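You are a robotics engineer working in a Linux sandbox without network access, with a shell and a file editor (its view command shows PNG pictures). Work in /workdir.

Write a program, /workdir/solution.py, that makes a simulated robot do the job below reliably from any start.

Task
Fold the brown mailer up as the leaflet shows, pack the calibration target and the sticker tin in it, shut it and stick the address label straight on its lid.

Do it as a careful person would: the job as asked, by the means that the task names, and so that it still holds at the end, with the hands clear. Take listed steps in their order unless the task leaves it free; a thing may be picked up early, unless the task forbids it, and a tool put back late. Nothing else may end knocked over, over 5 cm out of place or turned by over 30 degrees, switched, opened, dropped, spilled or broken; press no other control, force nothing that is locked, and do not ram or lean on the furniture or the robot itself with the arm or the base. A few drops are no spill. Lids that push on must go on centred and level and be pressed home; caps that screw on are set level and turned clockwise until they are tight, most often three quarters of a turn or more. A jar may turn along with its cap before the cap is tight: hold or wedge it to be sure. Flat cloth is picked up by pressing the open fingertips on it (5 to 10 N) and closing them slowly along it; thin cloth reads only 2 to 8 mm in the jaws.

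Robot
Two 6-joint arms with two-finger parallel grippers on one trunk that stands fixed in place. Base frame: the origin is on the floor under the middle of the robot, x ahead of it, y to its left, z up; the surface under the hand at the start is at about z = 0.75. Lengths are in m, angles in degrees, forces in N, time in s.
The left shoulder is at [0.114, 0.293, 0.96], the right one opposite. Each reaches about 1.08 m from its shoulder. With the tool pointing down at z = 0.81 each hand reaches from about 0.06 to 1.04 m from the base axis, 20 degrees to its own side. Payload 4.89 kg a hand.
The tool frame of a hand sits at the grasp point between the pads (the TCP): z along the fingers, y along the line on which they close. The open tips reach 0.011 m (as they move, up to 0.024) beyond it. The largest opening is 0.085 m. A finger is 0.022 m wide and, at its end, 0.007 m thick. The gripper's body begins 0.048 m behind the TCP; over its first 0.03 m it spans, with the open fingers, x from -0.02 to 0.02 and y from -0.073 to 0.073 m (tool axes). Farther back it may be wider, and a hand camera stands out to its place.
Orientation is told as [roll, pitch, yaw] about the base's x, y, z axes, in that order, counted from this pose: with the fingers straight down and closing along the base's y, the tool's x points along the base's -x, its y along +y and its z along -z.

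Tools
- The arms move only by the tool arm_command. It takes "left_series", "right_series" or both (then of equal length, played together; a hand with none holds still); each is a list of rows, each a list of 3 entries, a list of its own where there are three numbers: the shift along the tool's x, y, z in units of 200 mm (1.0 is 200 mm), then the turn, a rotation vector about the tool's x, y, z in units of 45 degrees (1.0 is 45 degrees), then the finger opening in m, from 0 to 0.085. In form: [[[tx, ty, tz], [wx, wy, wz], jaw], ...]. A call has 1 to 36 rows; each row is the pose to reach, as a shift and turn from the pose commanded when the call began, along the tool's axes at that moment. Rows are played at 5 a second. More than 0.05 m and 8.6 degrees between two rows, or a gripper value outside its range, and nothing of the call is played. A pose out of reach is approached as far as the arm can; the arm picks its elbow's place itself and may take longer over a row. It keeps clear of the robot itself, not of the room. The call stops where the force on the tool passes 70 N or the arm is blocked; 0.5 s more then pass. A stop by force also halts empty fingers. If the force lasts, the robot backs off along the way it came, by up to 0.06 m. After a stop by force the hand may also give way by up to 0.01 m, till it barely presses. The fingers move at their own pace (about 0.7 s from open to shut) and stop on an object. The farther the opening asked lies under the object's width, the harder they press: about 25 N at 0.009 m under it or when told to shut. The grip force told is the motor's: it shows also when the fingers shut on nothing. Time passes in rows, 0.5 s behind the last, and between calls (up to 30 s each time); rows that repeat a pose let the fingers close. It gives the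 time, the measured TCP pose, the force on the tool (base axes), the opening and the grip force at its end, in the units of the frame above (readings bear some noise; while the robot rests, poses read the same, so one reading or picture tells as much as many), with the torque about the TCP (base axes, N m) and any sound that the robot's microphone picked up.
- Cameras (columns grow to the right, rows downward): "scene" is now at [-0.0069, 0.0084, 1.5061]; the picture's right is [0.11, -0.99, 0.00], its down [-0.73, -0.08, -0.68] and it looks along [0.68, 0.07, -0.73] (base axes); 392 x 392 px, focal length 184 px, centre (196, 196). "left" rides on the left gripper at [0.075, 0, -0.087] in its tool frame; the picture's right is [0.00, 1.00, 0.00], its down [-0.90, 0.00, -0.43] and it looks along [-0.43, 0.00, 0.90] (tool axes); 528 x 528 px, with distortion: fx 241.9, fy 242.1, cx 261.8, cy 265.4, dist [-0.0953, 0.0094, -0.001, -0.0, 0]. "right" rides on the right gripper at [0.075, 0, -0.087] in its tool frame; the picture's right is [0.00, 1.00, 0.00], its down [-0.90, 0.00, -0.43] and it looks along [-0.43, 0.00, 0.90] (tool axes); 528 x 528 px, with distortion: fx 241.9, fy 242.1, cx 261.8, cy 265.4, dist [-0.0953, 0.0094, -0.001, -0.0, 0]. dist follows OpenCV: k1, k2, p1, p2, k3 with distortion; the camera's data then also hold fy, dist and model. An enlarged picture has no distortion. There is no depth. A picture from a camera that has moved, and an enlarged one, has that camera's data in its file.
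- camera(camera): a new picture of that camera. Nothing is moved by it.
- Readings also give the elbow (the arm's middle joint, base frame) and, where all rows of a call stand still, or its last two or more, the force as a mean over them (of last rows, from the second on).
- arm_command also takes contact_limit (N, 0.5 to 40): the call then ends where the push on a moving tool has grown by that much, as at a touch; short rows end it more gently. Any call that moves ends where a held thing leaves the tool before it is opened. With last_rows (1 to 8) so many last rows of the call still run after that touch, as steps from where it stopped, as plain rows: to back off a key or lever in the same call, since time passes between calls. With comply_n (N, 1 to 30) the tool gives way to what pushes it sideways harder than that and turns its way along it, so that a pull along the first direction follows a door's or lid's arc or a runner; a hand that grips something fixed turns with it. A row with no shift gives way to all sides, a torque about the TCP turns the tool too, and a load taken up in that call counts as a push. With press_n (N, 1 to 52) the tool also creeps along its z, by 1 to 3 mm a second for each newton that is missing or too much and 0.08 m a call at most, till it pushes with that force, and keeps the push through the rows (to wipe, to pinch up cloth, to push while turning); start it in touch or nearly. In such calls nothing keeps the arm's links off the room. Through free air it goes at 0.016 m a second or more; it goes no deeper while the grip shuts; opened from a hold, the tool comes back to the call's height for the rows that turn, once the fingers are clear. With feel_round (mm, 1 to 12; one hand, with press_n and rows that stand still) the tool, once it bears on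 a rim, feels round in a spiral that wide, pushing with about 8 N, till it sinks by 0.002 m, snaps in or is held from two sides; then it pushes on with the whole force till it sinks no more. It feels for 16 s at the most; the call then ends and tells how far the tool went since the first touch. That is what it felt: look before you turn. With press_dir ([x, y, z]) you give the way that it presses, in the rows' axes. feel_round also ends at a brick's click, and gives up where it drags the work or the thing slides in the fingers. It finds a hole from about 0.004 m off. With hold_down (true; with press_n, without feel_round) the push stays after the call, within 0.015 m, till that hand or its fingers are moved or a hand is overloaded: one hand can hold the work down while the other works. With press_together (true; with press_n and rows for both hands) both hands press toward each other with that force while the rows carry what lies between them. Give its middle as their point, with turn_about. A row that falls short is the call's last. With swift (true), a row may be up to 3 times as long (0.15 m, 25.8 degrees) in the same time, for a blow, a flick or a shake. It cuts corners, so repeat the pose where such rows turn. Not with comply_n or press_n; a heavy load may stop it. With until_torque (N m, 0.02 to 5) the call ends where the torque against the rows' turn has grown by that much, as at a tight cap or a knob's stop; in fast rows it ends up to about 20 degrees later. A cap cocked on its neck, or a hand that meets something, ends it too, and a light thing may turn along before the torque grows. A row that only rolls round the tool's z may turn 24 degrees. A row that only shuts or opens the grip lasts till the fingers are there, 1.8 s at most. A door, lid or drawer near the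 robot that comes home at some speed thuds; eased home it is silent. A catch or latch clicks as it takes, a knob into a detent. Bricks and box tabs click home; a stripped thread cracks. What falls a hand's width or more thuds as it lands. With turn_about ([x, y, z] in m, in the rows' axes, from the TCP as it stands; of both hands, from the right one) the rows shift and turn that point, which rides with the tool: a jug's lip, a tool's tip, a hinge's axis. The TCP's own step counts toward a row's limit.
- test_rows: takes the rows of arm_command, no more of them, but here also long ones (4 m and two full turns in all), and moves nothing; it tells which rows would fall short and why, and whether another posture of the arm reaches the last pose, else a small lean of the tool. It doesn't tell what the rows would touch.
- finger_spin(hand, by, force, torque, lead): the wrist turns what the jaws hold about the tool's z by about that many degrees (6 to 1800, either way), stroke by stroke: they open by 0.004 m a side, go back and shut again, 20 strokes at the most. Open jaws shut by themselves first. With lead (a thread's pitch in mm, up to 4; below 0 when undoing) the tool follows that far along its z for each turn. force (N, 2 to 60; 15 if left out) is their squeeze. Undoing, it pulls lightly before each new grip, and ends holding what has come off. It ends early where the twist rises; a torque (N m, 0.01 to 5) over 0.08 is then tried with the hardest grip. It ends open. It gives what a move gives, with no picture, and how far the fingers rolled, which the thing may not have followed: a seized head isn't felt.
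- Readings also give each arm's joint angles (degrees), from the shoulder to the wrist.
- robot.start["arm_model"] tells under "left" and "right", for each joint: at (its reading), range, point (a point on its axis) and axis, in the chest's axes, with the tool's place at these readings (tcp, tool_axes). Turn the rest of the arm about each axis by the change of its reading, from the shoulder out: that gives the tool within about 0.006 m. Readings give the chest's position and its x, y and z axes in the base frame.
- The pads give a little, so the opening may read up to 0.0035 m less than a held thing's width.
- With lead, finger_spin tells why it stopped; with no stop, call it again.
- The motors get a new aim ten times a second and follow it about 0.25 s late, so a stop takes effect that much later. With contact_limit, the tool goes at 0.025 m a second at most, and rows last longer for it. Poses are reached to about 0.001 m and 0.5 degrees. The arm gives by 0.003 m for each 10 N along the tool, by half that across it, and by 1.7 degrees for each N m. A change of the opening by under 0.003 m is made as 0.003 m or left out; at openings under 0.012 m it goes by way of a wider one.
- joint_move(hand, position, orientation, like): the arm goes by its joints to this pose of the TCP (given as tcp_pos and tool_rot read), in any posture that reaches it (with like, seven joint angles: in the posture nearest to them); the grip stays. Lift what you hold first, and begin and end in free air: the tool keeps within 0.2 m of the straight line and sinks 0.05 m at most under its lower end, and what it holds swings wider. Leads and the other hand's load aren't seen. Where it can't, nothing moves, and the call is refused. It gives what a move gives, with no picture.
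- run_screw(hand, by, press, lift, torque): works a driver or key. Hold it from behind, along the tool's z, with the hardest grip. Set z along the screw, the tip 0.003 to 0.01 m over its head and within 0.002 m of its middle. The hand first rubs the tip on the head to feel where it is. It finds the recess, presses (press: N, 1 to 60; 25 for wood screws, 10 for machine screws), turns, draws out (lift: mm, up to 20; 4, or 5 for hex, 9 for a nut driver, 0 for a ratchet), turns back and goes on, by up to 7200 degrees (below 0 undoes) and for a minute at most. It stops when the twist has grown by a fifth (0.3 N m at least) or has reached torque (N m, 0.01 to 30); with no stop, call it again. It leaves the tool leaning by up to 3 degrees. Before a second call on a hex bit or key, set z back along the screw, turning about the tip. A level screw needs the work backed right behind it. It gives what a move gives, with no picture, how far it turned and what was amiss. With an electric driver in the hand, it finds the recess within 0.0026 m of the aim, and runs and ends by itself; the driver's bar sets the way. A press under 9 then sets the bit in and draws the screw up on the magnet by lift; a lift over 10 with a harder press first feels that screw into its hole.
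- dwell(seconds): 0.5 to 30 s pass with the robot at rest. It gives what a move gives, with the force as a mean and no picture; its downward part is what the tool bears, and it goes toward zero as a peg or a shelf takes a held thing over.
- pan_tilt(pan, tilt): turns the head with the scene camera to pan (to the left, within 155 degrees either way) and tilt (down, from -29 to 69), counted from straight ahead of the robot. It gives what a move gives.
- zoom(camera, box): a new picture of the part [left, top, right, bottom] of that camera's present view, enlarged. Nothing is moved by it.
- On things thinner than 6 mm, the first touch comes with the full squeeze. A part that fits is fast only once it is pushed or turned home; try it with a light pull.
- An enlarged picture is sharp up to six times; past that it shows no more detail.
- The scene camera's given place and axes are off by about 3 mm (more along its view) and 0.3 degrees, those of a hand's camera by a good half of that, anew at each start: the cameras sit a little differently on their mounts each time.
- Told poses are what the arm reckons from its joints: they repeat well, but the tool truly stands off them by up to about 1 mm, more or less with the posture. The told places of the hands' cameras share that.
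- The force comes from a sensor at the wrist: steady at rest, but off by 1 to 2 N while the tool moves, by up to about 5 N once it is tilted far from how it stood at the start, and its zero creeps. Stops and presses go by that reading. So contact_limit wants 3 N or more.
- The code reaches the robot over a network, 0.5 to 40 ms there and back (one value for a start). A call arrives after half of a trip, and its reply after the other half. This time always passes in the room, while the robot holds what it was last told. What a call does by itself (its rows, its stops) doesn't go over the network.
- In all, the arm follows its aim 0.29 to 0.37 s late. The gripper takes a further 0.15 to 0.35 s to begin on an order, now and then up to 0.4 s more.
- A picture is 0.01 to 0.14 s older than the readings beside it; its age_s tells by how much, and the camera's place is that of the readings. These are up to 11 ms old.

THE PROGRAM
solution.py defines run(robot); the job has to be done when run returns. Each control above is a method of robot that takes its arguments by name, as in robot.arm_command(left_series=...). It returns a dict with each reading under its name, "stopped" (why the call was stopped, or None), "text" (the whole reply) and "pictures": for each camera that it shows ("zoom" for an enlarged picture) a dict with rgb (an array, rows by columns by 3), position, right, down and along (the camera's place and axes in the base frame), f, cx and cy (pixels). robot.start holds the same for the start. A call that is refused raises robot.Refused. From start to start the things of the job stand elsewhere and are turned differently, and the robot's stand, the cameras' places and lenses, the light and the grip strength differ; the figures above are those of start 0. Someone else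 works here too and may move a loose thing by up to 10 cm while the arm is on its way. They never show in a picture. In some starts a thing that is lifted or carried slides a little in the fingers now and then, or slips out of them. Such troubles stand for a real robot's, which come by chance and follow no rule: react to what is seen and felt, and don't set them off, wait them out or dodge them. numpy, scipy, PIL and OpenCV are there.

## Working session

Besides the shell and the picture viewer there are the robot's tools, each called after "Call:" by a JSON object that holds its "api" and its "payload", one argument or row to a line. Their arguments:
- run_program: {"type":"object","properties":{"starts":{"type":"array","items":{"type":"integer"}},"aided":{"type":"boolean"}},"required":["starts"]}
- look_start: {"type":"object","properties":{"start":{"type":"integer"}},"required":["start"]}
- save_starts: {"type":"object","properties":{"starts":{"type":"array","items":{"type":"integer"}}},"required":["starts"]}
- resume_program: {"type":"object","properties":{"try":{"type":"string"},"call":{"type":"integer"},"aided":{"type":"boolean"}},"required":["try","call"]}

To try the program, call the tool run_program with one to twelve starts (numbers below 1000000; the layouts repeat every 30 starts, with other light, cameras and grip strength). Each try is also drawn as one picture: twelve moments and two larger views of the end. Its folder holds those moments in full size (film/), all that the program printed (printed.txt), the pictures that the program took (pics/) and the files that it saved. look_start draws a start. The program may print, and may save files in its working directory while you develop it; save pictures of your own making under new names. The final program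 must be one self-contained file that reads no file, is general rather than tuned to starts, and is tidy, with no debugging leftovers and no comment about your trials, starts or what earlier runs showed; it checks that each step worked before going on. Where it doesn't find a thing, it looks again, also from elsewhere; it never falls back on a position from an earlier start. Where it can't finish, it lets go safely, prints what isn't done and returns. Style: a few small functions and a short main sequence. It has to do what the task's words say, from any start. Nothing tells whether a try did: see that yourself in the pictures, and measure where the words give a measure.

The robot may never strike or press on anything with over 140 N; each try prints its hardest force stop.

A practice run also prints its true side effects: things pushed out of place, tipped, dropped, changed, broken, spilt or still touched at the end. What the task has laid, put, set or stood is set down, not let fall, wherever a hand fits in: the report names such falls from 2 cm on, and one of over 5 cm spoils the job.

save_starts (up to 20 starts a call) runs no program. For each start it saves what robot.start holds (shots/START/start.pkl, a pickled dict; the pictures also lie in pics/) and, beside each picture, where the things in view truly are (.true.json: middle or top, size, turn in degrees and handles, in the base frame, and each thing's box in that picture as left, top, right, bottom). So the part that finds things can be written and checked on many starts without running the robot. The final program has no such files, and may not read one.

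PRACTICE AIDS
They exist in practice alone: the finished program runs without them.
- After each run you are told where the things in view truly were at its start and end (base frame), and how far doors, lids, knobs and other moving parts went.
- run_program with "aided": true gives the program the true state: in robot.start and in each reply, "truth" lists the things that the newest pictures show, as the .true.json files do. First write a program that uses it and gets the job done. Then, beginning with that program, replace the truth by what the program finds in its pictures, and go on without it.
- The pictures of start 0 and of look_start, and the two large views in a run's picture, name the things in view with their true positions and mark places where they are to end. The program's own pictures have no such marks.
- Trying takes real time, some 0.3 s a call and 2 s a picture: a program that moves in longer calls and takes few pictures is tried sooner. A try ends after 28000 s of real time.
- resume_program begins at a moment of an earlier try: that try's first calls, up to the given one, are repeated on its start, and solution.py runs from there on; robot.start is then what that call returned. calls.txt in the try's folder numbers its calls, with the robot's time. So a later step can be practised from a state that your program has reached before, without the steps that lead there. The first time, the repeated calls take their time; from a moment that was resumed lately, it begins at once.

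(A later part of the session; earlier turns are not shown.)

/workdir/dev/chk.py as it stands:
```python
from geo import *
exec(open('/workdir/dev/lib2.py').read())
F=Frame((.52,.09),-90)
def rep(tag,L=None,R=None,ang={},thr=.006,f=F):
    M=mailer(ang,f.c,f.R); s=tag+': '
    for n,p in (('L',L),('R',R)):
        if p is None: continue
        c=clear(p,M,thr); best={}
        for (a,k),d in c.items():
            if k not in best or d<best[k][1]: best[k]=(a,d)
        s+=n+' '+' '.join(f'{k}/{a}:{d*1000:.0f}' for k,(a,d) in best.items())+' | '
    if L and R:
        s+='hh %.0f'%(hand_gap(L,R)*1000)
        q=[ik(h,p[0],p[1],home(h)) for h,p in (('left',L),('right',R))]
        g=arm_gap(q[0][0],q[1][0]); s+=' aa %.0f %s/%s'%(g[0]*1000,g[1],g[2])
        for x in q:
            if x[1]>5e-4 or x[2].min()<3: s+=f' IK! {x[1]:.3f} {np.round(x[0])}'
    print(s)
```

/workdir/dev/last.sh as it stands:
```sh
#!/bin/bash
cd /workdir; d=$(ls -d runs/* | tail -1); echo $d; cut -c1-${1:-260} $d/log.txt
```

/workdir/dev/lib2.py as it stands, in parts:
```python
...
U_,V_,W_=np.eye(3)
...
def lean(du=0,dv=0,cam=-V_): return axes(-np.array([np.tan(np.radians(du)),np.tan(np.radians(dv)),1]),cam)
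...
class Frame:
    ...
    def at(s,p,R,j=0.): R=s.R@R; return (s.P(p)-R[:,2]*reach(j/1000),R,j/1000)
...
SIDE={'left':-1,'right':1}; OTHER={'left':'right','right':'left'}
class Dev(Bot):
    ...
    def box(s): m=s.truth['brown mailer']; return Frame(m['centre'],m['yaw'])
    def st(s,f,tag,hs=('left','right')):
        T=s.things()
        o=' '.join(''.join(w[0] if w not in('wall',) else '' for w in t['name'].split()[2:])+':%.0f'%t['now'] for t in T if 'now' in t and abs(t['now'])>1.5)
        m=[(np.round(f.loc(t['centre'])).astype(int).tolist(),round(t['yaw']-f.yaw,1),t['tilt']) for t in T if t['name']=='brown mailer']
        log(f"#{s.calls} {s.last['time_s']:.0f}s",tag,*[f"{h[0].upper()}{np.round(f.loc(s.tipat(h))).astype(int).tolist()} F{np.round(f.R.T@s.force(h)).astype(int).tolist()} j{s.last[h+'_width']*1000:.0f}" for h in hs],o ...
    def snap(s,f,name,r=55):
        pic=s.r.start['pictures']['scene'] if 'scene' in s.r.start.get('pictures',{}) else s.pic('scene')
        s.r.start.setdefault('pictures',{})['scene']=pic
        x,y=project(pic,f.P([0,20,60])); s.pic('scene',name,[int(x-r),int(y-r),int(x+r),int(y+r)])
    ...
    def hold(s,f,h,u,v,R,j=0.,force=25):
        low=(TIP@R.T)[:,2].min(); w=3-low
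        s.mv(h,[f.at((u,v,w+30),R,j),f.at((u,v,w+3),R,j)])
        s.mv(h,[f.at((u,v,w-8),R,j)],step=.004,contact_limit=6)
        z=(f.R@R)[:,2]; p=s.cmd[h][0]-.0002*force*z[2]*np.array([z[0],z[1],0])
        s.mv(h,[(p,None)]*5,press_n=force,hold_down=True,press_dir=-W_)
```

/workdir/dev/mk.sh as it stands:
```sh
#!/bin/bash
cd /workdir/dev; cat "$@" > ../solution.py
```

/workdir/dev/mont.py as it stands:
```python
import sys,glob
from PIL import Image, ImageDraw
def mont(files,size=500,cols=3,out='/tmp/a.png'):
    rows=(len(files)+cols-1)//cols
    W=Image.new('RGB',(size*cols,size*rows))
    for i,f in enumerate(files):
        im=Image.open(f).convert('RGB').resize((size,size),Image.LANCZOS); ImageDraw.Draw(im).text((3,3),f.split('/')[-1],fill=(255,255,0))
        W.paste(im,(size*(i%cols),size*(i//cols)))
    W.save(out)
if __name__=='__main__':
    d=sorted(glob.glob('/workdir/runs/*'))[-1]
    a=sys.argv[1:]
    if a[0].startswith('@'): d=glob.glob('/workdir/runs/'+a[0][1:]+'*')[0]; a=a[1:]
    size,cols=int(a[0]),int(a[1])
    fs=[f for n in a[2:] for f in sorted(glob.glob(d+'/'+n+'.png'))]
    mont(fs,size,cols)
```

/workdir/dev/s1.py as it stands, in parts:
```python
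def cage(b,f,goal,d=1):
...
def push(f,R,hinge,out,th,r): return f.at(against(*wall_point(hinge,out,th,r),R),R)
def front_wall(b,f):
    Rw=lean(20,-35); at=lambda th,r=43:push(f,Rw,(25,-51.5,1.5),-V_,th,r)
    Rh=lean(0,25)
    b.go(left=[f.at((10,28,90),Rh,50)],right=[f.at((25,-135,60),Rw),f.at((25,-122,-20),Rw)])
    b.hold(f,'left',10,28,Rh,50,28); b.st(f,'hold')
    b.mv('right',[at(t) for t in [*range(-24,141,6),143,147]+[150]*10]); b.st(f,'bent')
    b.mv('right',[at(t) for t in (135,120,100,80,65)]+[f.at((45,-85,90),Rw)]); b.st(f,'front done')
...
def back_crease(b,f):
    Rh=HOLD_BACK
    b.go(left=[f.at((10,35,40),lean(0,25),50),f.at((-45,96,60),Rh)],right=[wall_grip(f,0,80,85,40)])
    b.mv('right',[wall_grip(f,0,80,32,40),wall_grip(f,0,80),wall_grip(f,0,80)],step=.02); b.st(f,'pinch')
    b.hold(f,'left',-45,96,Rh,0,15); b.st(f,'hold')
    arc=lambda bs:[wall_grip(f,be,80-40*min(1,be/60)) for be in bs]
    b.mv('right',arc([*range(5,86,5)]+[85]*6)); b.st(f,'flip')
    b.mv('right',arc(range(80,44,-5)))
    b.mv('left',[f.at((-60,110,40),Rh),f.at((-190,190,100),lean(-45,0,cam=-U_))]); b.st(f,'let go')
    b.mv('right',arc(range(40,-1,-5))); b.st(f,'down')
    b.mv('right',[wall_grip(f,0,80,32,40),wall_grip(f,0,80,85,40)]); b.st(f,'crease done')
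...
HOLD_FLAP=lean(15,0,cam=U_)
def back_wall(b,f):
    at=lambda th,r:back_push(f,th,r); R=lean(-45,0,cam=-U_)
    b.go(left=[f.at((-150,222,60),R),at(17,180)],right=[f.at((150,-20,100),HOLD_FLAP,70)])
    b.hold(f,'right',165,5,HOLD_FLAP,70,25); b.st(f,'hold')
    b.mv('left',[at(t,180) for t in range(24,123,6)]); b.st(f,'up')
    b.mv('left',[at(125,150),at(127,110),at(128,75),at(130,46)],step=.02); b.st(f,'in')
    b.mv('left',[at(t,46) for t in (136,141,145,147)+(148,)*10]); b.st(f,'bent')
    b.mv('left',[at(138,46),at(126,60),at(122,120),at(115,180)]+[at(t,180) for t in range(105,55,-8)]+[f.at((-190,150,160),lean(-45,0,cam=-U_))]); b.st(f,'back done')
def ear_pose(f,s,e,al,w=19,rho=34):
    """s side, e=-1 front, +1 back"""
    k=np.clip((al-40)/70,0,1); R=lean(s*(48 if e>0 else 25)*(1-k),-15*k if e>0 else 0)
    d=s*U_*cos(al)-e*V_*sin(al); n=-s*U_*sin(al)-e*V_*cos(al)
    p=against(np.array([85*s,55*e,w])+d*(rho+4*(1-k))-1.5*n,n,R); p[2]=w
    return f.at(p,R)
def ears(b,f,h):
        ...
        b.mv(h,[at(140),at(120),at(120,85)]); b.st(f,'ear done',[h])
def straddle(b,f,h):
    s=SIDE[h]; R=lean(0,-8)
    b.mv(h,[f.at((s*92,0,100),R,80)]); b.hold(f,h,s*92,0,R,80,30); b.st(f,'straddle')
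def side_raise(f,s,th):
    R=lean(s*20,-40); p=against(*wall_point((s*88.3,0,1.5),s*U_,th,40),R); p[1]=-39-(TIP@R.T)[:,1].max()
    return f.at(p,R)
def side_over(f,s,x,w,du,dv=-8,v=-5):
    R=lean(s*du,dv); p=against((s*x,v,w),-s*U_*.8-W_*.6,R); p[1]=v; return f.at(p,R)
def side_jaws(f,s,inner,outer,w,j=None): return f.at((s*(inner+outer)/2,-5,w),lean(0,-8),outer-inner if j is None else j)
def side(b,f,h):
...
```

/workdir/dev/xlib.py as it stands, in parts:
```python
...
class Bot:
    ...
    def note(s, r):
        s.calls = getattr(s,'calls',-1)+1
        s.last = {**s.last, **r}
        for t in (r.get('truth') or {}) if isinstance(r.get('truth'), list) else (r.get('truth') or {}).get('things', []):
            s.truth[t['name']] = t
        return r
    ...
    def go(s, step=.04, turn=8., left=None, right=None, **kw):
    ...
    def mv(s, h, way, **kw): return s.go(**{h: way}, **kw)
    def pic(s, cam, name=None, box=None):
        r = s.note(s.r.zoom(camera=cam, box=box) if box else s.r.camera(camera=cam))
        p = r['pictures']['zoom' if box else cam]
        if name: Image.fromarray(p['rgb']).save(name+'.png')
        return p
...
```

```bash
cd /workdir/dev; cat > /tmp/c1.py <<'EOF'
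import sys; sys.path.insert(0,'/workdir/dev')
from chk import *
exec(open('/workdir/dev/s1.py').read())
f=F
for back,lid in ((75,0),(80,5),(90,0)):
  ang=dict(front=75,back=back,lid=lid,earFL=80,earBL=80,earFR=80,earBR=80)
  for (u,v,du,dv) in ((-50,0,-10,-15),(-48,2,-12,-15),(-45,5,-15,-18)):
    Rh=lean(du,dv,cam=-U_); L=f.at((u,v,6),Rh,0)
    print('---',back,lid,u,v,du,dv)
    rep('raise',L,side_raise(f,1,87),{**ang,'outR':87})
    rep('over',L,side_over(f,1,55,66,0),{**ang,'outR':90,'topR':80,'inR':20})
    rep('jaws',L,side_jaws(f,1,56,98,54),{**ang,'outR':90,'topR':90,'inR':50})
    rep('ear',L,ear_pose(f,1,1,160),{**ang,'earBR':160})
EOF
python /tmp/c1.py 2>&1 | cut -c1-250
```

```text
--- 75 0 -50 0 -10 -15
raise: L base/pad-:-0 front/coupler-:-1 | R outR/tongue+:1 earFR/tongue+:4 topR/tongue+:6 | hh 91 aa 143 w3/w3
over: L base/pad-:-0 front/coupler-:-1 | R inR/pad-:1 | hh 13 aa 62 w3/w3
jaws: L base/pad-:-0 front/coupler-:-1 | R earFR/pad-:4 | hh 22 aa 71 w3/w3
ear: L base/pad-:-0 front/coupler-:-1 | R earBR/pad+:2 | hh 24 aa 52 w3/w3
--- 75 0 -48 2 -12 -15
raise: L base/pad-:-1 front/coupler-:-1 | R outR/tongue+:1 earFR/tongue+:4 topR/tongue+:6 | hh 94 aa 146 w3/w3
over: L base/pad-:-1 front/coupler-:-1 | R inR/pad-:1 | hh 16 aa 66 w3/w3
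jaws: L base/pad-:-1 front/coupler-:-1 | R earFR/pad-:4 | hh 25 aa 74 w3/w3
ear: L base/pad-:-1 front/coupler-:-1 | R earBR/pad+:2 | hh 25 aa 54 w3/w3
--- 75 0 -45 5 -15 -18
raise: L base/pad-:-2 front/coupler-:-4 | R outR/tongue+:1 earFR/tongue+:4 topR/tongue+:6 | hh 95 aa 148 w3/w3
over: L base/pad-:-2 front/coupler-:-4 | R inR/pad-:1 | hh 19 aa 71 w3/w3
jaws: L base/pad-:-2 front/coupler-:-4 | R earFR/pad-:4 | hh 28 aa 78 w3/w3
ear: L base/pad-:-2 front/coupler-:-4 | R earBR/pad+:2 | hh 29 aa 57 w3/w3
--- 80 5 -50 0 -10 -15
raise: L base/pad-:-0 front/coupler-:-1 | R outR/tongue+:1 earFR/tongue+:4 topR/tongue+:6 | hh 91 aa 143 w3/w3
over: L base/pad-:-0 front/coupler-:-1 | R inR/pad-:1 | hh 13 aa 62 w3/w3
jaws: L base/pad-:-0 front/coupler-:-1 | R earFR/pad-:4 | hh 22 aa 71 w3/w3
ear: L base/pad-:-0 front/coupler-:-1 | R earBR/pad+:0 | hh 24 aa 52 w3/w3
--- 80 5 -48 2 -12 -15
raise: L base/pad-:-1 front/coupler-:-1 | R outR/tongue+:1 earFR/tongue+:4 topR/tongue+:6 | hh 94 aa 146 w3/w3
over: L base/pad-:-1 front/coupler-:-1 | R inR/pad-:1 | hh 16 aa 66 w3/w3
jaws: L base/pad-:-1 front/coupler-:-1 | R earFR/pad-:4 | hh 25 aa 74 w3/w3
ear: L base/pad-:-1 front/coupler-:-1 | R earBR/pad+:0 | hh 25 aa 54 w3/w3
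--- 80 5 -45 5 -15 -18
raise: L base/pad-:-2 front/coupler-:-4 | R outR/tongue+:1 earFR/tongue+:4 topR/tongue+:6 | hh 95 aa 148 w3/w3
over: L base/pad-:-2 front/coupler-:-4 | R inR/pad-:1 | hh 19 aa 71 w3/w3
jaws: L base/pad-:-2 front/coupler-:-4 | R earFR/pad-:4 | hh 28 aa 78 w3/w3
ear: L base/pad-:-2 front/coupler-:-4 | R earBR/pad+:0 | hh 29 aa 57 w3/w3
--- 90 0 -50 0 -10 -15
raise: L base/pad-:-0 lid/coupler+:5 wingL/coupler+:5 front/coupler-:-1 | R outR/tongue+:1 earFR/tongue+:4 topR/tongue+:6 | hh 91 aa 143 w3/w3
over: L base/pad-:-0 lid/coupler+:5 wingL/coupler+:5 front/coupler-:-1 | R inR/pad-:1 | hh 13 aa 62 w3/w3
jaws: L base/pad-:-0 lid/coupler+:5 wingL/coupler+:5 front/coupler-:-1 | R earFR/pad-:4 | hh 22 aa 71 w3/w3
ear: L base/pad-:-0 lid/coupler+:5 wingL/coupler+:5 front/coupler-:-1 | R earBR/pad+:-2 lid/box:-6 tuck/box:-3 wingR/box:-0 | hh 24 aa 52 w3/w3
--- 90 0 -48 2 -12 -15
raise: L base/pad-:-1 lid/coupler+:3 wingL/coupler+:3 front/coupler-:-1 | R outR/tongue+:1 earFR/tongue+:4 topR/tongue+:6 | hh 94 aa 146 w3/w3
over: L base/pad-:-1 lid/coupler+:3 wingL/coupler+:3 front/coupler-:-1 | R inR/pad-:1 | hh 16 aa 66 w3/w3
jaws: L base/pad-:-1 lid/coupler+:3 wingL/coupler+:3 front/coupler-:-1 | R earFR/pad-:4 | hh 25 aa 74 w3/w3
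ear: L base/pad-:-1 lid/coupler+:3 wingL/coupler+:3 front/coupler-:-1 | R earBR/pad+:-2 lid/box:-6 tuck/box:-3 wingR/box:-0 | hh 25 aa 54 w3/w3
--- 90 0 -45 5 -15 -18
raise: L base/pad-:-2 lid/coupler+:5 wingL/coupler+:5 front/coupler-:-4 | R outR/tongue+:1 earFR/tongue+:4 topR/tongue+:6 | hh 95 aa 148 w3/w3
over: L base/pad-:-2 lid/coupler+:5 wingL/coupler+:5 front/coupler-:-4 | R inR/pad-:1 | hh 19 aa 71 w3/w3
jaws: L base/pad-:-2 lid/coupler+:5 wingL/coupler+:5 front/coupler-:-4 | R earFR/pad-:4 | hh 28 aa 78 w3/w3
ear: L base/pad-:-2 lid/coupler+:5 wingL/coupler+:5 front/coupler-:-4 | R earBR/pad+:-2 lid/box:-6 tuck/box:-3 wingR/box:-0 | hh 29 aa 57 w3/w3
```

```bash
cd /workdir; python - <<'EOF'
s=open('dev/s1.py').read()
s=s.replace("b.go(left=[f.at((10,28,90),Rh,50)]","b.go(left=[f.at((15,28,90),Rh)]").replace("b.hold(f,'left',10,28,Rh,50,28)","b.hold(f,'left',15,28,Rh,0,25)")
s=s.replace("f.at((10,35,40),lean(0,25),50)","f.at((15,35,40),lean(0,25))")
s=s.replace("right=[f.at((150,-20,100),HOLD_FLAP,70)]","right=[f.at((150,-20,100),HOLD_FLAP)]").replace("b.hold(f,'right',165,5,HOLD_FLAP,70,25)","b.hold(f,'right',160,5,HOLD_FLAP,0,25)")
a=s.index('def straddle'); e=s.index('def side_raise')
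s=s[:a]+'''def wall_pinch(f,h,w,j,v=-51.5):
    s=SIDE[h]; return f.at((s*(50+.27*(w-25)),v,w),lean(s*15,0,cam=s*U_),j)
def take_wall(b,f,h):
    b.mv(h,[wall_pinch(f,h,95,50,-58)]); b.mv(h,[wall_pinch(f,h,25,50,-58),wall_pinch(f,h,25,50,-52)]+[wall_pinch(f,h,25,0)]*3,step=.025); b.st(f,'wall taken')
def leave_wall(b,f,h):
    b.mv(h,[wall_pinch(f,h,25,45)]*2+[wall_pinch(f,h,25,45,-56),wall_pinch(f,h,100,45,-56)]); b.st(f,'wall left')
'''+s[e:]
open('dev/s1.py','w').write(s)
EOF
cat > dev/m1.py <<'EOF'
def run(robot):
    b=Dev(robot); f=b.box(); goal=Frame((.516,.09),-90)
    cage(b,f,goal); b.pic('scene'); f=b.box(); b.st(goal,'free')
    front_wall(b,f); back_crease(b,f); b.pic('scene'); f=b.box(); back_wall(b,f); b.snap(f,'back'); b.st(f,'walls'); f=b.box()
    b.mv('right',[f.at((160,5,40),HOLD_FLAP),f.at((150,-50,100),HOLD_FLAP)]); take_wall(b,f,'right')
    ears(b,f,'left'); b.snap(f,'ears'); b.mv('left',[f.at((-130,-60,110),lean(-15,0,cam=-U_))])
    leave_wall(b,f,'right'); b.mv('right',[f.at((190,20,110),lean(30,0))]); b.pic('scene'); f=b.box(); take_wall(b,f,'left')
    ears(b,f,'right'); b.snap(f,'ears2'); b.st(f,'ears done')
EOF
dev/mk.sh xlib.py lib2.py s1.py m1.py; cd dev; cat > /tmp/c1.py <<'EOF'
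import sys; sys.path.insert(0,'/workdir/dev')
from chk import *
exec(open('/workdir/dev/s1.py').read())
f=F
for back,lid in ((75,0),(85,0)):
    ang=dict(front=90,back=back,lid=lid,earFL=80,earBL=80,earFR=80,earBR=80)
    L=wall_pinch(f,'left',25,3)
    print('---',back,lid)
    rep('open',wall_pinch(f,'left',25,50,-52),None,{**ang,'front':72})
    rep('raise',L,side_raise(f,1,87),{**ang,'outR':87})
    rep('over',L,side_over(f,1,55,66,0),{**ang,'outR':90,'topR':80,'inR':20})
    rep('jaws',L,side_jaws(f,1,56,98,54),{**ang,'outR':90,'topR':90,'inR':50})
    rep('ear',L,ear_pose(f,1,1,160),{**ang,'earBR':160})
    rep('ear',L,ear_pose(f,1,-1,160),{**ang,'earFR':160})
EOF
python /tmp/c1.py 2>&1 | cut -c1-250
```

```text
--- 75 0
open: L  | 
raise: L front/pad-:0 earFL/link+:5 | R outR/tongue+:1 topR/tongue+:6 | hh 94 aa 147 w3/w3
over: L front/pad-:0 earFL/link+:5 | R inR/pad-:1 | hh 22 aa 72 w3/w3
jaws: L front/pad-:0 earFL/link+:5 | R  | hh 31 aa 81 w3/w3
ear: L front/pad-:0 earFL/link+:5 | R earBR/pad+:2 | hh 48 aa 67 w3/w3
ear: L front/pad-:0 earFL/link+:5 | R earFR/pad+:-3 front/link+:-1 | hh 40 aa 61 w3/w3
--- 85 0
open: L  | 
raise: L front/pad-:0 earFL/link+:5 | R outR/tongue+:1 topR/tongue+:6 | hh 94 aa 147 w3/w3
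over: L front/pad-:0 earFL/link+:5 | R inR/pad-:1 | hh 22 aa 72 w3/w3
jaws: L front/pad-:0 earFL/link+:5 | R  | hh 31 aa 81 w3/w3
ear: L front/pad-:0 earFL/link+:5 | R earBR/pad+:-1 lid/box:5 wingR/box:5 | hh 48 aa 67 w3/w3
ear: L front/pad-:0 earFL/link+:5 | R earFR/pad+:-3 front/link+:-1 | hh 40 aa 61 w3/w3
```

Call:
{"api": "run_program", "payload": {
  "starts": [4],
  "aided": true
}}

```text
start 4: the program ran to its end; ended at 135 s after 63 calls; force stops 0; side effects: pk mailer front is still touched; picture: runs/022_start4/film.png
truly, at the start (base frame, m): brown mailer middle [0.635, 0.08, 0.751], turned -104.0 degrees; calibration target middle [0.701, 0.436, 0.766], turned -68.0 degrees; brown mailer inside top [0.639, 0.079, 0.753], turned -104.0 degrees; sticker tin middle [0.783, 0.462, 0.766], turned -80.0 degrees; address label middle [0.649, -0.209, 0.825], turned -128.0 degrees; brown mailer right inner wall middle [0.591, -0.096, 0.751], turned to -0.0 degrees (shut 90.0, open 0.0); brown mailer right wall top middle [0.599, -0.066, 0.751], turned to -0.0 degrees (shut 90.0, open 0.0); brown mailer right outer wall middle [0.606, -0.034, 0.751], turned to -0.0 degrees (shut 90.0, open 0.0); label feeder middle [0.697, -0.247, 0.787], turned -128.0 degrees; brown mailer right front ear middle [0.532, -0.005, 0.751], turned to -0.0 degrees (shut 90.0, open 0.0); brown mailer right back ear middle [0.686, -0.044, 0.751], turned to 0.0 degrees (shut 90.0, open 0.0); kitting board middle [0.738, 0.448, 0.754], turned -73.0 degrees; brown mailer left inner wall middle [0.679, 0.256, 0.751], turned to -0.0 degrees (shut 90.0, open 0.0); brown mailer right lid wing middle [0.766, -0.054, 0.751], turned to 0.0 degrees (shut 90.0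, open 0.0); brown mailer front wall middle [0.557, 0.099, 0.751], turned to 0.0 degrees (shut 90.0, open 0.0); brown mailer left wall top middle [0.671, 0.225, 0.751], turned to -0.0 degrees (shut 90.0, open 0.0)
truly, at the end (base frame, m): brown mailer middle [0.519, 0.087, 0.752], turned -90.0 degrees; calibration target middle [0.701, 0.436, 0.766], turned -68.0 degrees; brown mailer inside top [0.523, 0.087, 0.753], turned -90.0 degrees; sticker tin middle [0.783, 0.462, 0.766], turned -80.0 degrees; address label middle [0.649, -0.209, 0.825], turned -128.0 degrees; brown mailer left front ear middle [0.49, 0.172, 0.779], turned to 89.3 degrees (shut 90.0, open 0.0); brown mailer front wall middle [0.468, 0.087, 0.78], turned to 89.9 degrees (shut 90.0, open 0.0); brown mailer right front ear middle [0.49, 0.001, 0.779], turned to 87.2 degrees (shut 90.0, open 0.0); brown mailer left outer wall middle [0.519, 0.205, 0.752], turned to 0.1 degrees (shut 90.0, open 0.0); brown mailer right back ear middle [0.56, -0.001, 0.785], turned to 80.7 degrees (shut 90.0, open 0.0); brown mailer left back ear middle [0.561, 0.176, 0.785], turned to 79.3 degrees (shut 90.0, open 0.0); brown mailer right lid wing middle [0.613, -0.011, 0.851], turned to -6.9 degrees (shut 90.0, open 0.0); brown mailer right outer wall middle [0.519, -0.03, 0.752], turned to 0.1 degrees (shut 90.0, open 0.0); brown mailer left wall top middle [0.519, 0.237, 0.752], turned to 0.0 degrees (shut 90.0, open 0.0); brown mailer right wall top middle [0.519, -0.063, 0.752], turned to -0.8 degrees (shut 90.0, open 0.0); brown mailer back wall middle [0.582, 0.087, 0.779], turned to 67.7 degrees (shut 90.0, open 0.0)
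truly, parts that move: brown mailer right inner wall turns from 90 (shut) to 0 (open) degrees: -0 at the start, -0 to 0.9 on the way, 0.7 at the end; brown mailer right wall top turns from 90 (shut) to 0 (open) degrees: -0 at the start, -0.8 to -0 on the way, -0.8 at the end; brown mailer right outer wall turns from 90 (shut) to 0 (open) degrees: -0 at the start, -0 to 0.4 on the way, 0.1 at the end; brown mailer right front ear turns from 90 (shut) to 0 (open) degrees: -0 at the start, -13.7 to 161.8 on the way, 87.2 at the end; brown mailer right back ear turns from 90 (shut) to 0 (open) degrees: 0 at the start, -6.5 to 150.3 on the way, 80.7 at the end; brown mailer left inner wall turns from 90 (shut) to 0 (open) degrees: -0 at the start, -0 to -0 on the way, -0 at the end; brown mailer right lid wing turns from 90 (shut) to 0 (open) degrees: 0 at the start, -6.9 to 0 on the way, -6.9 at the end; brown mailer front wall turns from 90 (shut) to 0 (open) degrees: 0 at the start, -0.1 to 141.4 on the way, 89.9 at the end
```

```bash
cd /workdir; dev/last.sh 300
```

```text
runs/022_start4
#2 4s caged L[-140, -65, 0] F[-3, -3, 6] j0 R[140, 65, 0] F[2, 2, 5] j0  [([0, 0, 1], 0.0, 0)]
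#3 8s moved L[-139, -65, -2] F[-1, 0, 0] j0 R[140, 66, 0] F[2, 3, 5] j0  [([0, 5, 2], -1.0, 0)]
#5 9s free L[-145, -70, 150] F[0, 0, 0] j0 R[144, 69, 150] F[0, 0, 0] j0  [([0, 5, 2], -1.0, 0)]
#9 16s hold L[15, 28, 7] F[-1, -3, 25] j0 R[25, -122, -20] F[-1, 0, 1] j0  [([0, 0, 1], 0.0, 0)]
#11 26s bent L[16, 31, 7] F[1, 4, 25] j0 R[19, -15, 30] F[-2, -8, 4] j0 f:141 rfe:-14 lfe:-14 [([2, 5, 1], 2.0, 0)]
#12 28s front done L[16, 31, 7] F[1, 4, 25] j0 R[46, -85, 90] F[0, 0, 0] j0 f:78 [([2, 5, 1], 2.0, 0)]
  OFF left [ 0.0002  0.     -0.0049] 0.4218262463162997
#14 34s pinch L[-45, 96, 55] F[4, 0, -2] j0 R[45, -57, 33] F[0, 0, 1] j3 f:80 [([4, 1, 2], 0.0, 0)]
#17 38s hold L[-46, 95, 7] F[1, -3, 16] j0 R[45, -57, 33] F[0, 1, 1] j3 f:80 [([4, 1, 2], 0.0, 0)]
#18 43s flip L[-46, 96, 7] F[1, -2, 14] j0 R[47, 59, 131] F[2, -1, 0] j3 f:43 b:82 [([5, 47, 53], 1.0, 83)]
#20 47s let go L[-190, 188, 98] F[3, 2, -3] j0 R[45, -19, 106] F[0, 1, 1] j3 f:52 b:42 [([4, 17, 39], 0.0, 43)]
#21 50s down L[-190, 188, 98] F[3, 2, -3] j0 R[45, -57, 34] F[0, 0, 1] j3 f:80 b:35 [([4, 1, 2], 0.0, 0)]
#22 51s crease done L[-190, 189, 98] F[3, 2, -3] j0 R[45, -66, 85] F[0, 0, 0] j40 f:78 b:35 [([4, 1, 2], 0.0, 0)]
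  OFF left [-0.0012 -0.0008 -0.0028] 0.3842974397324295
#27 57s hold L[-56, 234, 41] F[3, 1, -2] j0 R[160, 5, 5] F[4, -5, 24] j0 f:78 [([0, 0, 2], 0.0, 0)]
#28 62s up L[-11, -28, 158] F[3, 1, -1] j0 R[160, 5, 5] F[3, -5, 25] j0 l:7 rlw:-7 f:78 b:114 [([-1, -2, 2], 0.0, 0)]
#29 64s in L[-10, 32, 40] F[3, 1, 1] j0 R[160, 5, 5] F[3, -5, 25] j0 b:124 rlw:-7 f:78 [([-1, -2, 1], 0.0, 0)]
#30 68s bent L[-10, 22, 32] F[3, 4, 4] j0 R[160, 5, 5] F[3, -5, 25] j0 b:139 rbe:-6 rlw:-7 lbe:-6 f:78 [([-1, -3, 1], 1.0, 0)]
#31 72s back done L[-191, 150, 159] F[3, 2, -3] j0 R[159, 6, 5] F[3, -4, 25] j0 rlw:-7 b:75 f:78 [([-1, -4, 1], 1.0, 0)]
#32 72s walls L[-191, 150, 159] F[3, 2, -3] j0 R[159, 6, 5] F[3, -4, 25] j0 rlw:-7 b:75 f:78 [([-1, -4, 1], 1.0, 0)]
  OFF right [-0.0012 -0.0006 -0.0032] 0.33262294837802653
#35 78s wall taken L[-187, 157, 159] F[3, 2, -2] j0 R[50, -51, 26] F[0, 0, 1] j3 f:90 b:73 rlw:-7 [([1, 1, 2], 0.0, 0)]
#37 85s ear 60 L[-112, 34, 18] F[1, 3, -2] j0 lbe:55 f:90 [([1, 0, 2], 0.0, 0)]
#38 87s ear 120 L[-81, 18, 19] F[-3, 2, 1] j0 lbe:115 f:90 b:80 [([1, 1, 2], 0.0, 0)]
#39 90s ear 160 L[-61, 31, 19] F[-3, 1, 2] j0 lbe:148 f:90 b:70 [([1, 1, 2], -1.0, 0)]
#40 91s ear done L[-81, 18, 85] F[-1, 1, 1] j0 f:90 lbe:80 b:68 [([1, 1, 2], 0.0, 0)]
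#42 95s ear 60 L[-114, -33, 19] F[0, 0, -1] j0 lfe:50 f:90 lbe:79 b:68 [([2, 2, 2], -1.0, 0)]
#43 97s ear 120 L[-82, -18, 19] F[-1, 1, 0] j0 lfe:123 f:90 lbe:79 b:68 [([1, 1, 2], 0.0, 0)]
#44 100s ear 160 L[-61, -31, 19] F[-1, 1, 0] j0 lfe:166 f:90 lbe:79 b:68 [([1, 1, 2], 0.0, 0)]
#45 102s ear done L[-81, -18, 85] F[0, 0, 0] j0 f:90 lfe:90 lbe:79 b:68 [([1, 1, 2], 0.0, 0)]
#48 106s wall left L[-130, -60, 110] F[1, 1, 0] j0 R[70, -56, 100] F[0, 0, 0] j45 lfe:89 f:79 lbe:79 rlw:-7 [([1, 1, 1], 0.0, 0)]
#52 114s wall taken L[-50, -51, 25] F[1, 1, 0] j3 R[189, 18, 110] F[-1, 0, 1] j0 lfe:89 f:90 lbe:79 b:68 rlw:-7 [([-1, 0, 2], 0.0, 0)]
#54 118s ear 60 R[111, 33, 20] F[1, 1, 1] j0 rbe:55 lfe:89 f:90 rlw:-7 lbe:79 [([-1, 0, 2], 0.0, 0)]
#55 120s ear 120 R[81, 18, 20] F[1, -1, 0] j0 rbe:116 lfe:89 f:90 rlw:-7 lbe:79 b:80 [([-2, 0, 2], 0.0, 0)]
#56 123s ear 160 R[61, 31, 20] F[0, -1, 0] j0 rbe:150 lfe:89 f:90 b:69 rlw:-7 lbe:79 [([-2, 1, 2], 0.0, 0)]
#57 124s ear done R[81, 18, 85] F[0, -1, -1] j0 lfe:89 f:90 rbe:81 rlw:-7 lbe:79 b:68 [([-1, 0, 2], 0.0, 0)]
#59 129s ear 60 R[114, -33, 19] F[2, -1, 0] j0 rfe:51 lfe:89 f:90 rbe:81 lbe:79 b:68 [([-2, 1, 2], 0.0, 0)]
#60 131s ear 120 R[81, -17, 19] F[2, 0, -1] j0 rfe:120 lfe:89 f:90 rbe:81 lbe:79 b:68 [([-2, 0, 1], 0.0, 0)]
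#61 133s ear 160 R[62, -31, 19] F[1, 1, 0] j0 rfe:162 lfe:89 f:90 rbe:81 lbe:79 b:68 [([-1, 0, 2], 0.0, 0)]
#62 135s ear done R[81, -18, 85] F[0, 0, 0] j0 lfe:89 f:90 rfe:87 rbe:81 lbe:79 rlw:-7 b:68 [([-1, 0, 2], 0.0, 0)]
#63 135s ears done L[-50, -52, 25] F[1, 1, 0] j3 R[81, -18, 85] F[0, 0, 0] j0 lfe:89 f:90 rfe:87 rbe:81 lbe:79 rlw:-7 b:68 [([-1, 0, 2], 0.0, 0)]
```

```bash
cd /workdir; python dev/mont.py 500 3 back ears ears2
```

```text
(no output)
```

View /tmp/a.png

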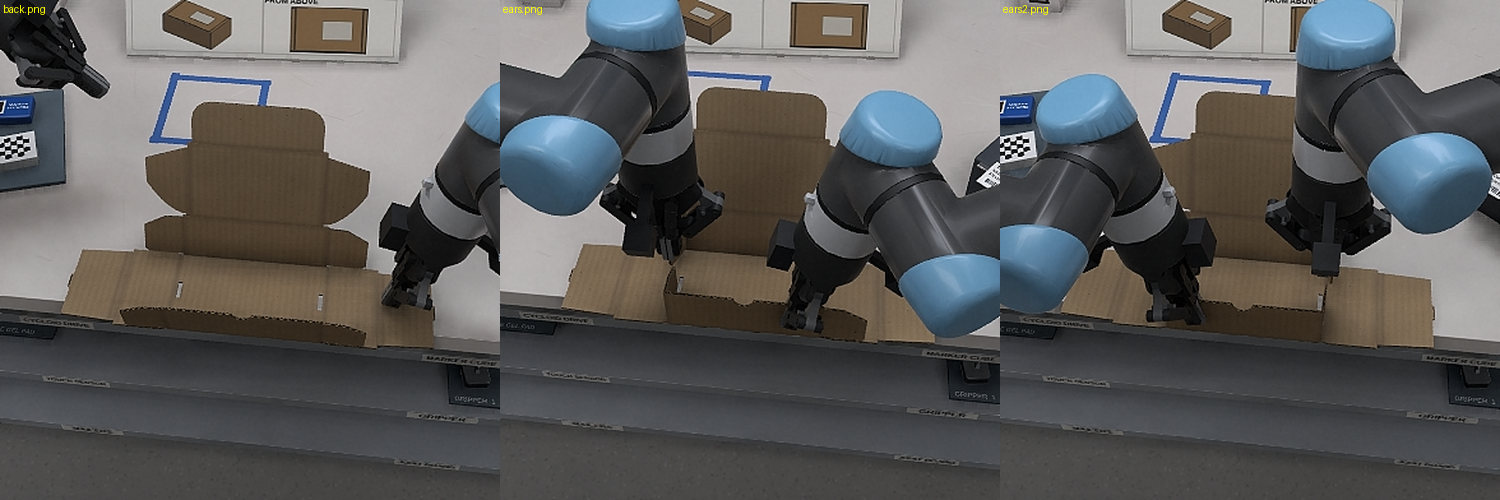

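```bash
cd /workdir; cat > dev/m2.py <<'EOF'
def run(robot):
    b=Dev(robot); b.pic('scene'); f=Frame((.5195,.087),-90); b.jaw={'left':0,'right':0}
    side(b,f,'right')
EOF
dev/mk.sh xlib.py lib2.py s1.py m2.py; tail -3 runs/022_start4/calls.txt
```

```text
61 133.3 s arm_command
62 134.8 s arm_command
63 134.8 s zoom
```

Call:
{"api": "resume_program", "payload": {
  "try": "runs/022_start4",
  "call": 63,
  "aided": true
}}

```text
start 4: the program ran to its end; ended at 160 s after 18 calls; force stops 0; side effects: pk mailer front is still touched; picture: runs/023_start4/film.png
truly, at the start (base frame, m): brown mailer middle [0.635, 0.08, 0.751], turned -104.0 degrees; calibration target middle [0.701, 0.436, 0.766], turned -68.0 degrees; brown mailer inside top [0.639, 0.079, 0.753], turned -104.0 degrees; sticker tin middle [0.783, 0.462, 0.766], turned -80.0 degrees; address label middle [0.649, -0.209, 0.825], turned -128.0 degrees; brown mailer right inner wall middle [0.591, -0.096, 0.751], turned to -0.0 degrees (shut 90.0, open 0.0); brown mailer right wall top middle [0.599, -0.066, 0.751], turned to -0.0 degrees (shut 90.0, open 0.0); brown mailer right outer wall middle [0.606, -0.034, 0.751], turned to -0.0 degrees (shut 90.0, open 0.0); label feeder middle [0.697, -0.247, 0.787], turned -128.0 degrees; brown mailer right front ear middle [0.532, -0.005, 0.751], turned to -0.0 degrees (shut 90.0, open 0.0); brown mailer right back ear middle [0.686, -0.044, 0.751], turned to 0.0 degrees (shut 90.0, open 0.0); kitting board middle [0.738, 0.448, 0.754], turned -73.0 degrees; brown mailer left inner wall middle [0.679, 0.256, 0.751], turned to -0.0 degrees (shut 90.0, open 0.0); brown mailer right lid wing middle [0.766, -0.054,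 0.751], turned to 0.0 degrees (shut 90.0, open 0.0); brown mailer front wall middle [0.557, 0.099, 0.751], turned to 0.0 degrees (shut 90.0, open 0.0); brown mailer left wall top middle [0.671, 0.225, 0.751], turned to -0.0 degrees (shut 90.0, open 0.0)
truly, at the end (base frame, m): brown mailer middle [0.519, 0.087, 0.752], turned -90.0 degrees; calibration target middle [0.701, 0.436, 0.766], turned -68.0 degrees; brown mailer inside top [0.523, 0.087, 0.754], turned -90.0 degrees; sticker tin middle [0.783, 0.462, 0.766], turned -80.0 degrees; address label middle [0.649, -0.209, 0.825], turned -128.0 degrees; brown mailer left front ear middle [0.49, 0.172, 0.78], turned to 89.1 degrees (shut 90.0, open 0.0); brown mailer front wall middle [0.468, 0.087, 0.781], turned to 89.5 degrees (shut 90.0, open 0.0); brown mailer right inner wall middle [0.519, -0.013, 0.817], turned to 64.2 degrees (shut 90.0, open 0.0); brown mailer right wall top middle [0.519, -0.038, 0.801], turned to 38.4 degrees (shut 90.0, open 0.0); brown mailer left outer wall middle [0.519, 0.205, 0.752], turned to 0.8 degrees (shut 90.0, open 0.0); brown mailer right front ear middle [0.49, 0.001, 0.781], turned to 87.0 degrees (shut 90.0, open 0.0); brown mailer right back ear middle [0.561, -0.001, 0.786], turned to 80.7 degrees (shut 90.0, open 0.0); brown mailer right outer wall middle [0.519, -0.02, 0.775], turned to 50.5 degrees (shut 90.0, open 0.0); brown mailer left back ear middle [0.562, 0.176, 0.786], turned to 78.9 degrees (shut 90.0, open 0.0); brown mailer right lid wing middle [0.617, -0.011, 0.85], turned to -6.9 degrees (shut 90.0, open 0.0); brown mailer left wall top middle [0.519, 0.237, 0.752], turned to 0.0 degrees (shut 90.0, open 0.0)
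truly, parts that move: brown mailer right inner wall turns from 90 (shut) to 0 (open) degrees: -0 at the start, -0.3 to 115.6 on the way, 64.2 at the end; brown mailer right wall top turns from 90 (shut) to 0 (open) degrees: -0 at the start, -0.8 to 77.3 on the way, 38.4 at the end; brown mailer right outer wall turns from 90 (shut) to 0 (open) degrees: -0 at the start, -0 to 90.6 on the way, 50.5 at the end; brown mailer right front ear turns from 90 (shut) to 0 (open) degrees: -0 at the start, -13.7 to 161.8 on the way, 87 at the end; brown mailer right back ear turns from 90 (shut) to 0 (open) degrees: 0 at the start, -6.5 to 150.3 on the way, 80.7 at the end; brown mailer left inner wall turns from 90 (shut) to 0 (open) degrees: -0 at the start, -0 to -0 on the way, -0 at the end; brown mailer right lid wing turns from 90 (shut) to 0 (open) degrees: 0 at the start, -6.9 to 0 on the way, -6.9 at the end; brown mailer front wall turns from 90 (shut) to 0 (open) degrees: 0 at the start, -0.1 to 141.4 on the way, 89.5 at the end
```

```bash
cd /workdir; dev/last.sh 300; python dev/mont.py 500 4 'right?'
```

```text
runs/023_start4
#2 138s under L[-49, -52, 25] F[1, 1, 0] j3 R[112, -48, -24] F[0, -1, 0] j0 lfe:89 f:90 rfe:87 lbe:79 rbe:81 b:68 [([0, 1, 2], 0.0, 0)]
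#3 142s raised L[-49, -52, 26] F[0, 1, 1] j3 R[104, -47, 36] F[1, -1, 0] j0 lfe:89 rfe:89 f:90 ro:82 lbe:79 rbe:86 b:68 [([-1, 0, 2], 0.0, 0)]
#6 144s up L[-49, -48, 30] F[1, 8, 10] j8 R[104, -7, 89] F[2, -6, -4] j0 lfe:89 f:90 rfe:89 ro:80 lo:4 lbe:79 rbe:85 b:67 [([-10, 14, 9], 13.0, 4)]
#7 147s over L[-51, -52, 24] F[-1, 3, -2] j3 R[68, -5, 66] F[4, -1, 5] j0 ri:20 rt:64 lfe:89 f:90 ro:91 rfe:93 rbe:96 lbe:79 rlw:-7 [([-2, 1, 1], 0.0, 0)]
#9 148s opened L[-49, -52, 25] F[2, 1, -1] j3 R[77, -5, 67] F[0, -1, 2] j42 rt:77 ri:16 lfe:89 f:90 ro:84 rfe:89 rbe:87 lbe:79 rlw:-7 [([0, 0, 2], 0.0, 0)]
#10 150s roll L[-49, -52, 24] F[1, 1, -3] j3 R[78, -5, 56] F[0, -1, 4] j42 rt:70 ri:41 lfe:89 ro:85 rfe:89 f:90 rbe:87 lbe:79 rlw:-7 b:66 [([0, 0, 2], 0.0, 0)]
#11 151s roll L[-49, -52, 24] F[2, 2, -3] j3 R[78, -5, 44] F[0, 0, 4] j37 rt:67 ri:64 ro:87 lfe:89 rfe:89 f:90 rbe:88 lbe:79 rlw:-7 b:66 [([0, 0, 2], 0.0, 0)]
#12 152s roll L[-49, -52, 24] F[3, 2, -3] j3 R[78, -5, 36] F[-2, 0, 6] j26 rt:62 ri:87 ro:88 rfe:89 lfe:89 rbe:88 f:90 lbe:79 b:66 rlw:-7 [([0, 0, 1], 0.0, 0)]
#13 154s roll L[-49, -52, 24] F[4, 2, -4] j3 R[81, -4, 32] F[-4, -2, 12] j20 rt:55 ri:104 ro:89 rfe:89 lfe:89 rbe:89 f:90 lbe:79 b:66 rlw:-7 [([0, 0, 1], 0.0, 0)]
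#15 157s pinch L[-47, -52, 24] F[7, 2, -3] j3 R[84, -5, 30] F[-6, -1, 6] j16 rt:52 ri:116 ro:90 rfe:90 lfe:89 rbe:89 f:90 lbe:79 b:66 rlw:-7 [([1, 0, 1], 0.0, 0)]
#16 159s open L[-48, -52, 24] F[5, 1, -2] j3 R[85, -5, 30] F[-3, -1, 4] j31 rt:49 ri:109 ro:89 rfe:89 lfe:89 rbe:89 f:90 lbe:79 b:66 rlw:-7 [([1, 0, 2], 0.0, 0)]
#17 160s side done L[-49, -52, 25] F[1, 1, -1] j3 R[86, -5, 100] F[1, -1, 0] j30 lfe:89 f:90 ri:64 rt:38 rfe:87 rbe:81 ro:50 lbe:79 rlw:-7 [([0, 0, 2], 0.0, 0)]
```

View /tmp/a.png

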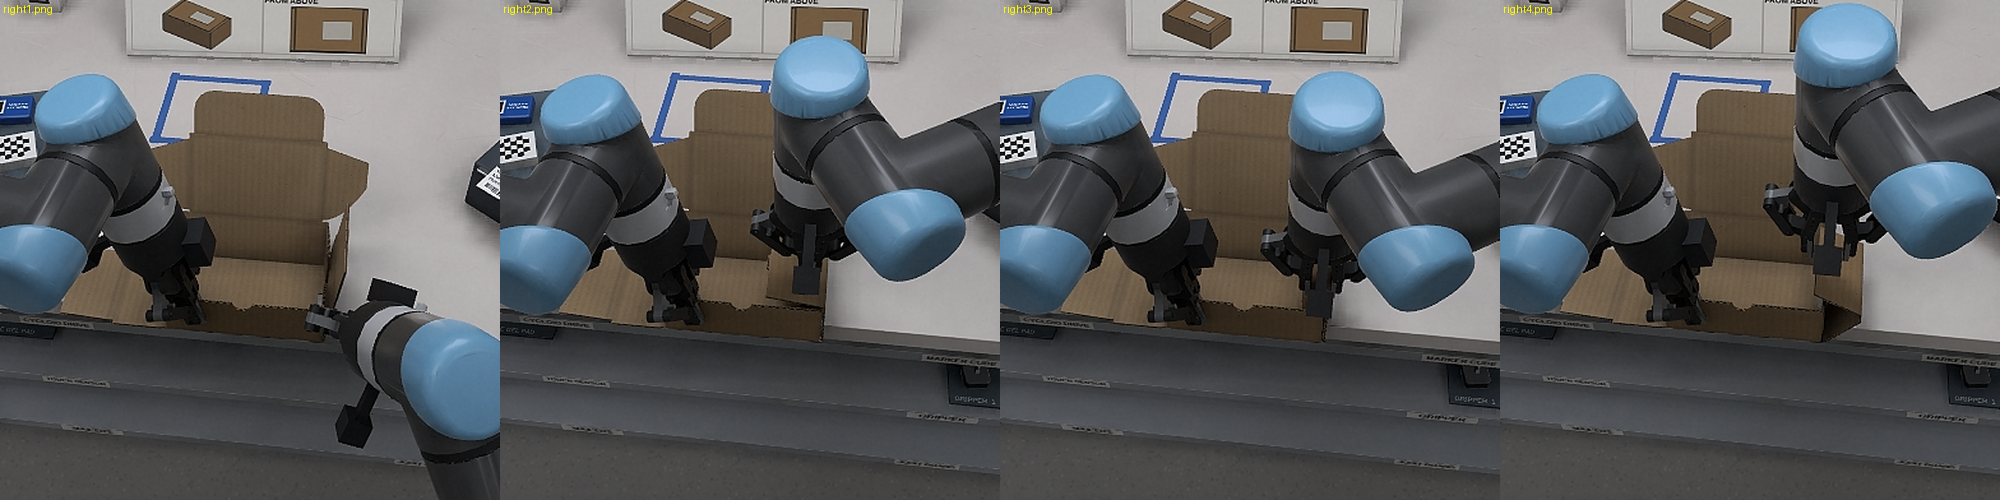

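```bash
cd /workdir; cat > dev/m2.py <<'EOF'
def run(robot):
    b=Dev(robot); b.pic('scene'); f=Frame((.521,.09),-91); b.jaw={'left':0,'right':0}
    Rw=lean(20,-35); at=lambda th,r=43:push(f,Rw,(25,-51.5,1.5),-V_,th,r)
    b.st(f,'0')
    def wait(t):
        b.note(robot.dwell(seconds=t)); b.st(f,f'wait{t}',['right'])
    def off():
        b.mv('right',[at(t) for t in (135,120,100,80,65)]); b.st(f,'off',['right']); wait(3)
    wait(15); off()
    for top in (160,170):
        b.mv('right',[at(t) for t in [*range(80,top,8)]+[top]*10]); b.st(f,f'bent{top}',['right']); off()
    wait(15)
EOF
dev/mk.sh xlib.py lib2.py s1.py m2.py
```

```text
(no output)
```

Call:
{"api": "resume_program", "payload": {
  "try": "runs/022_start4",
  "call": 11,
  "aided": true
}}

```text
start 4: the program ran to its end; ended at 82 s after 11 calls; force stops 0; side effects: pk mailer is still touched; picture: runs/024_start4/film.png
truly, at the start (base frame, m): brown mailer middle [0.635, 0.08, 0.751], turned -104.0 degrees; calibration target middle [0.701, 0.436, 0.766], turned -68.0 degrees; brown mailer inside top [0.639, 0.079, 0.753], turned -104.0 degrees; sticker tin middle [0.783, 0.462, 0.766], turned -80.0 degrees; address label middle [0.649, -0.209, 0.825], turned -128.0 degrees; brown mailer right inner wall middle [0.591, -0.096, 0.751], turned to -0.0 degrees (shut 90.0, open 0.0); brown mailer right wall top middle [0.599, -0.066, 0.751], turned to -0.0 degrees (shut 90.0, open 0.0); brown mailer right outer wall middle [0.606, -0.034, 0.751], turned to -0.0 degrees (shut 90.0, open 0.0); label feeder middle [0.697, -0.247, 0.787], turned -128.0 degrees; brown mailer right front ear middle [0.532, -0.005, 0.751], turned to -0.0 degrees (shut 90.0, open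 0.0); brown mailer right back ear middle [0.686, -0.044, 0.751], turned to 0.0 degrees (shut 90.0, open 0.0); kitting board middle [0.738, 0.448, 0.754], turned -73.0 degrees; brown mailer left inner wall middle [0.679, 0.256, 0.751], turned to -0.0 degrees (shut 90.0, open 0.0); brown mailer right lid wing middle [0.766, -0.054, 0.751], turned to 0.0 degrees (shut 90.0, open 0.0); brown mailer front wall middle [0.557, 0.099, 0.751], turned to 0.0 degrees (shut 90.0, open 0.0); brown mailer left wall top middle [0.671, 0.225, 0.751], turned to -0.0 degrees (shut 90.0, open 0.0)
truly, at the end (base frame, m): brown mailer middle [0.529, 0.087, 0.751], turned -88.0 degrees; calibration target middle [0.701, 0.436, 0.766], turned -68.0 degrees; brown mailer inside top [0.533, 0.087, 0.753], turned -88.0 degrees; sticker tin middle [0.783, 0.462, 0.766], turned -80.0 degrees; address label middle [0.649, -0.209, 0.825], turned -128.0 degrees; brown mailer back wall middle [0.61, 0.09, 0.752], turned to 0.3 degrees (shut 90.0, open 0.0); brown mailer front wall middle [0.477, 0.085, 0.78], turned to 89.7 degrees (shut 90.0, open 0.0); brown mailer right front ear middle [0.472, -0.02, 0.779], turned to -25.4 degrees (shut 90.0, open 0.0); brown mailer right back ear middle [0.612, -0.017, 0.752], turned to 0.5 degrees (shut 90.0, open 0.0); brown mailer right outer wall middle [0.533, -0.03, 0.752], turned to 0.3 degrees (shut 90.0, open 0.0); brown mailer lid middle [0.688, 0.093, 0.752], turned to -0.2 degrees (shut 90.0, open 0.0); brown mailer left back ear middle [0.604, 0.198, 0.752], turned to 0.8 degrees (shut 90.0, open 0.0); brown mailer left outer wall middle [0.524, 0.205, 0.752], turned to 0.7 degrees (shut 90.0, open 0.0); brown mailer left front ear middle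 [0.464, 0.19, 0.779], turned to -25.4 degrees (shut 90.0, open 0.0); brown mailer right wall top middle [0.535, -0.062, 0.752], turned to -0.1 degrees (shut 90.0, open 0.0); brown mailer right lid wing middle [0.692, -0.005, 0.752], turned to 0.0 degrees (shut 90.0, open 0.0)
truly, parts that move: brown mailer right inner wall turns from 90 (shut) to 0 (open) degrees: -0 at the start, -0 to -0 on the way, 0 at the end; brown mailer right wall top turns from 90 (shut) to 0 (open) degrees: -0 at the start, -0.1 to -0 on the way, -0.1 at the end; brown mailer right outer wall turns from 90 (shut) to 0 (open) degrees: -0 at the start, -0 to 0.4 on the way, 0.3 at the end; brown mailer right front ear turns from 90 (shut) to 0 (open) degrees: -0 at the start, -57 to -0 on the way, -25.4 at the end; brown mailer right back ear turns from 90 (shut) to 0 (open) degrees: 0 at the start, 0 to 0.5 on the way, 0.5 at the end; brown mailer left inner wall turns from 90 (shut) to 0 (open) degrees: -0 at the start, -0 to -0 on the way, 0 at the end; brown mailer right lid wing turns from 90 (shut) to 0 (open) degrees: 0 at the start, 0 to 0 on the way, 0 at the end; brown mailer front wall turns from 90 (shut) to 0 (open) degrees: 0 at the start, -0.1 to 154.7 on the way, 89.7 at the end
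```

```bash
cd /workdir; dev/last.sh 300
```

```text
runs/024_start4
#1 26s 0 L[16, 31, 7] F[1, 4, 25] j0 R[19, -15, 31] F[-2, -8, 4] j0 f:141 rfe:-14 lfe:-14 [([2, 5, 1], 2.0, 0)]
#2 41s wait15 R[19, -15, 31] F[-2, -8, 4] j0 f:142 rfe:-14 lfe:-14 [([2, 5, 1], 2.0, 0)]
  OFF right [ 0.0019 -0.0004 -0.0026] 0.1004953308347903
#3 43s off R[27, -79, 30] F[0, 0, 1] j0 f:84 [([2, 5, 1], 2.0, 0)]
#4 46s wait3 R[27, -78, 30] F[0, 0, 1] j0 f:84 [([2, 5, 1], 2.0, 0)]
#5 51s bent160 R[20, -7, 28] F[-2, -11, 7] j0 f:147 rfe:-28 lfe:-28 [([3, 8, 1], 3.0, 0)]
#6 53s off R[28, -80, 33] F[0, 0, 0] j0 f:86 rfe:-10 lfe:-10 [([3, 8, 1], 3.0, 0)]
#7 56s wait3 R[28, -80, 32] F[0, 0, 1] j0 f:86 rfe:-10 lfe:-10 [([2, 8, 1], 3.0, 0)]
#8 61s bent170 R[20, -5, 23] F[-1, -12, 9] j0 f:155 rfe:-57 lfe:-57 [([3, 9, 1], 3.0, 0)]
#9 63s off R[27, -80, 32] F[0, 0, 1] j0 f:90 rfe:-25 lfe:-25 [([3, 8, 1], 3.0, 0)]
#10 67s wait3 R[27, -80, 33] F[-1, 0, 1] j0 f:90 rfe:-25 lfe:-25 [([3, 8, 1], 3.0, 0)]
#11 82s wait15 R[27, -80, 33] F[0, 0, 1] j0 f:90 rfe:-25 lfe:-25 [([3, 8, 1], 3.0, 0)]
```

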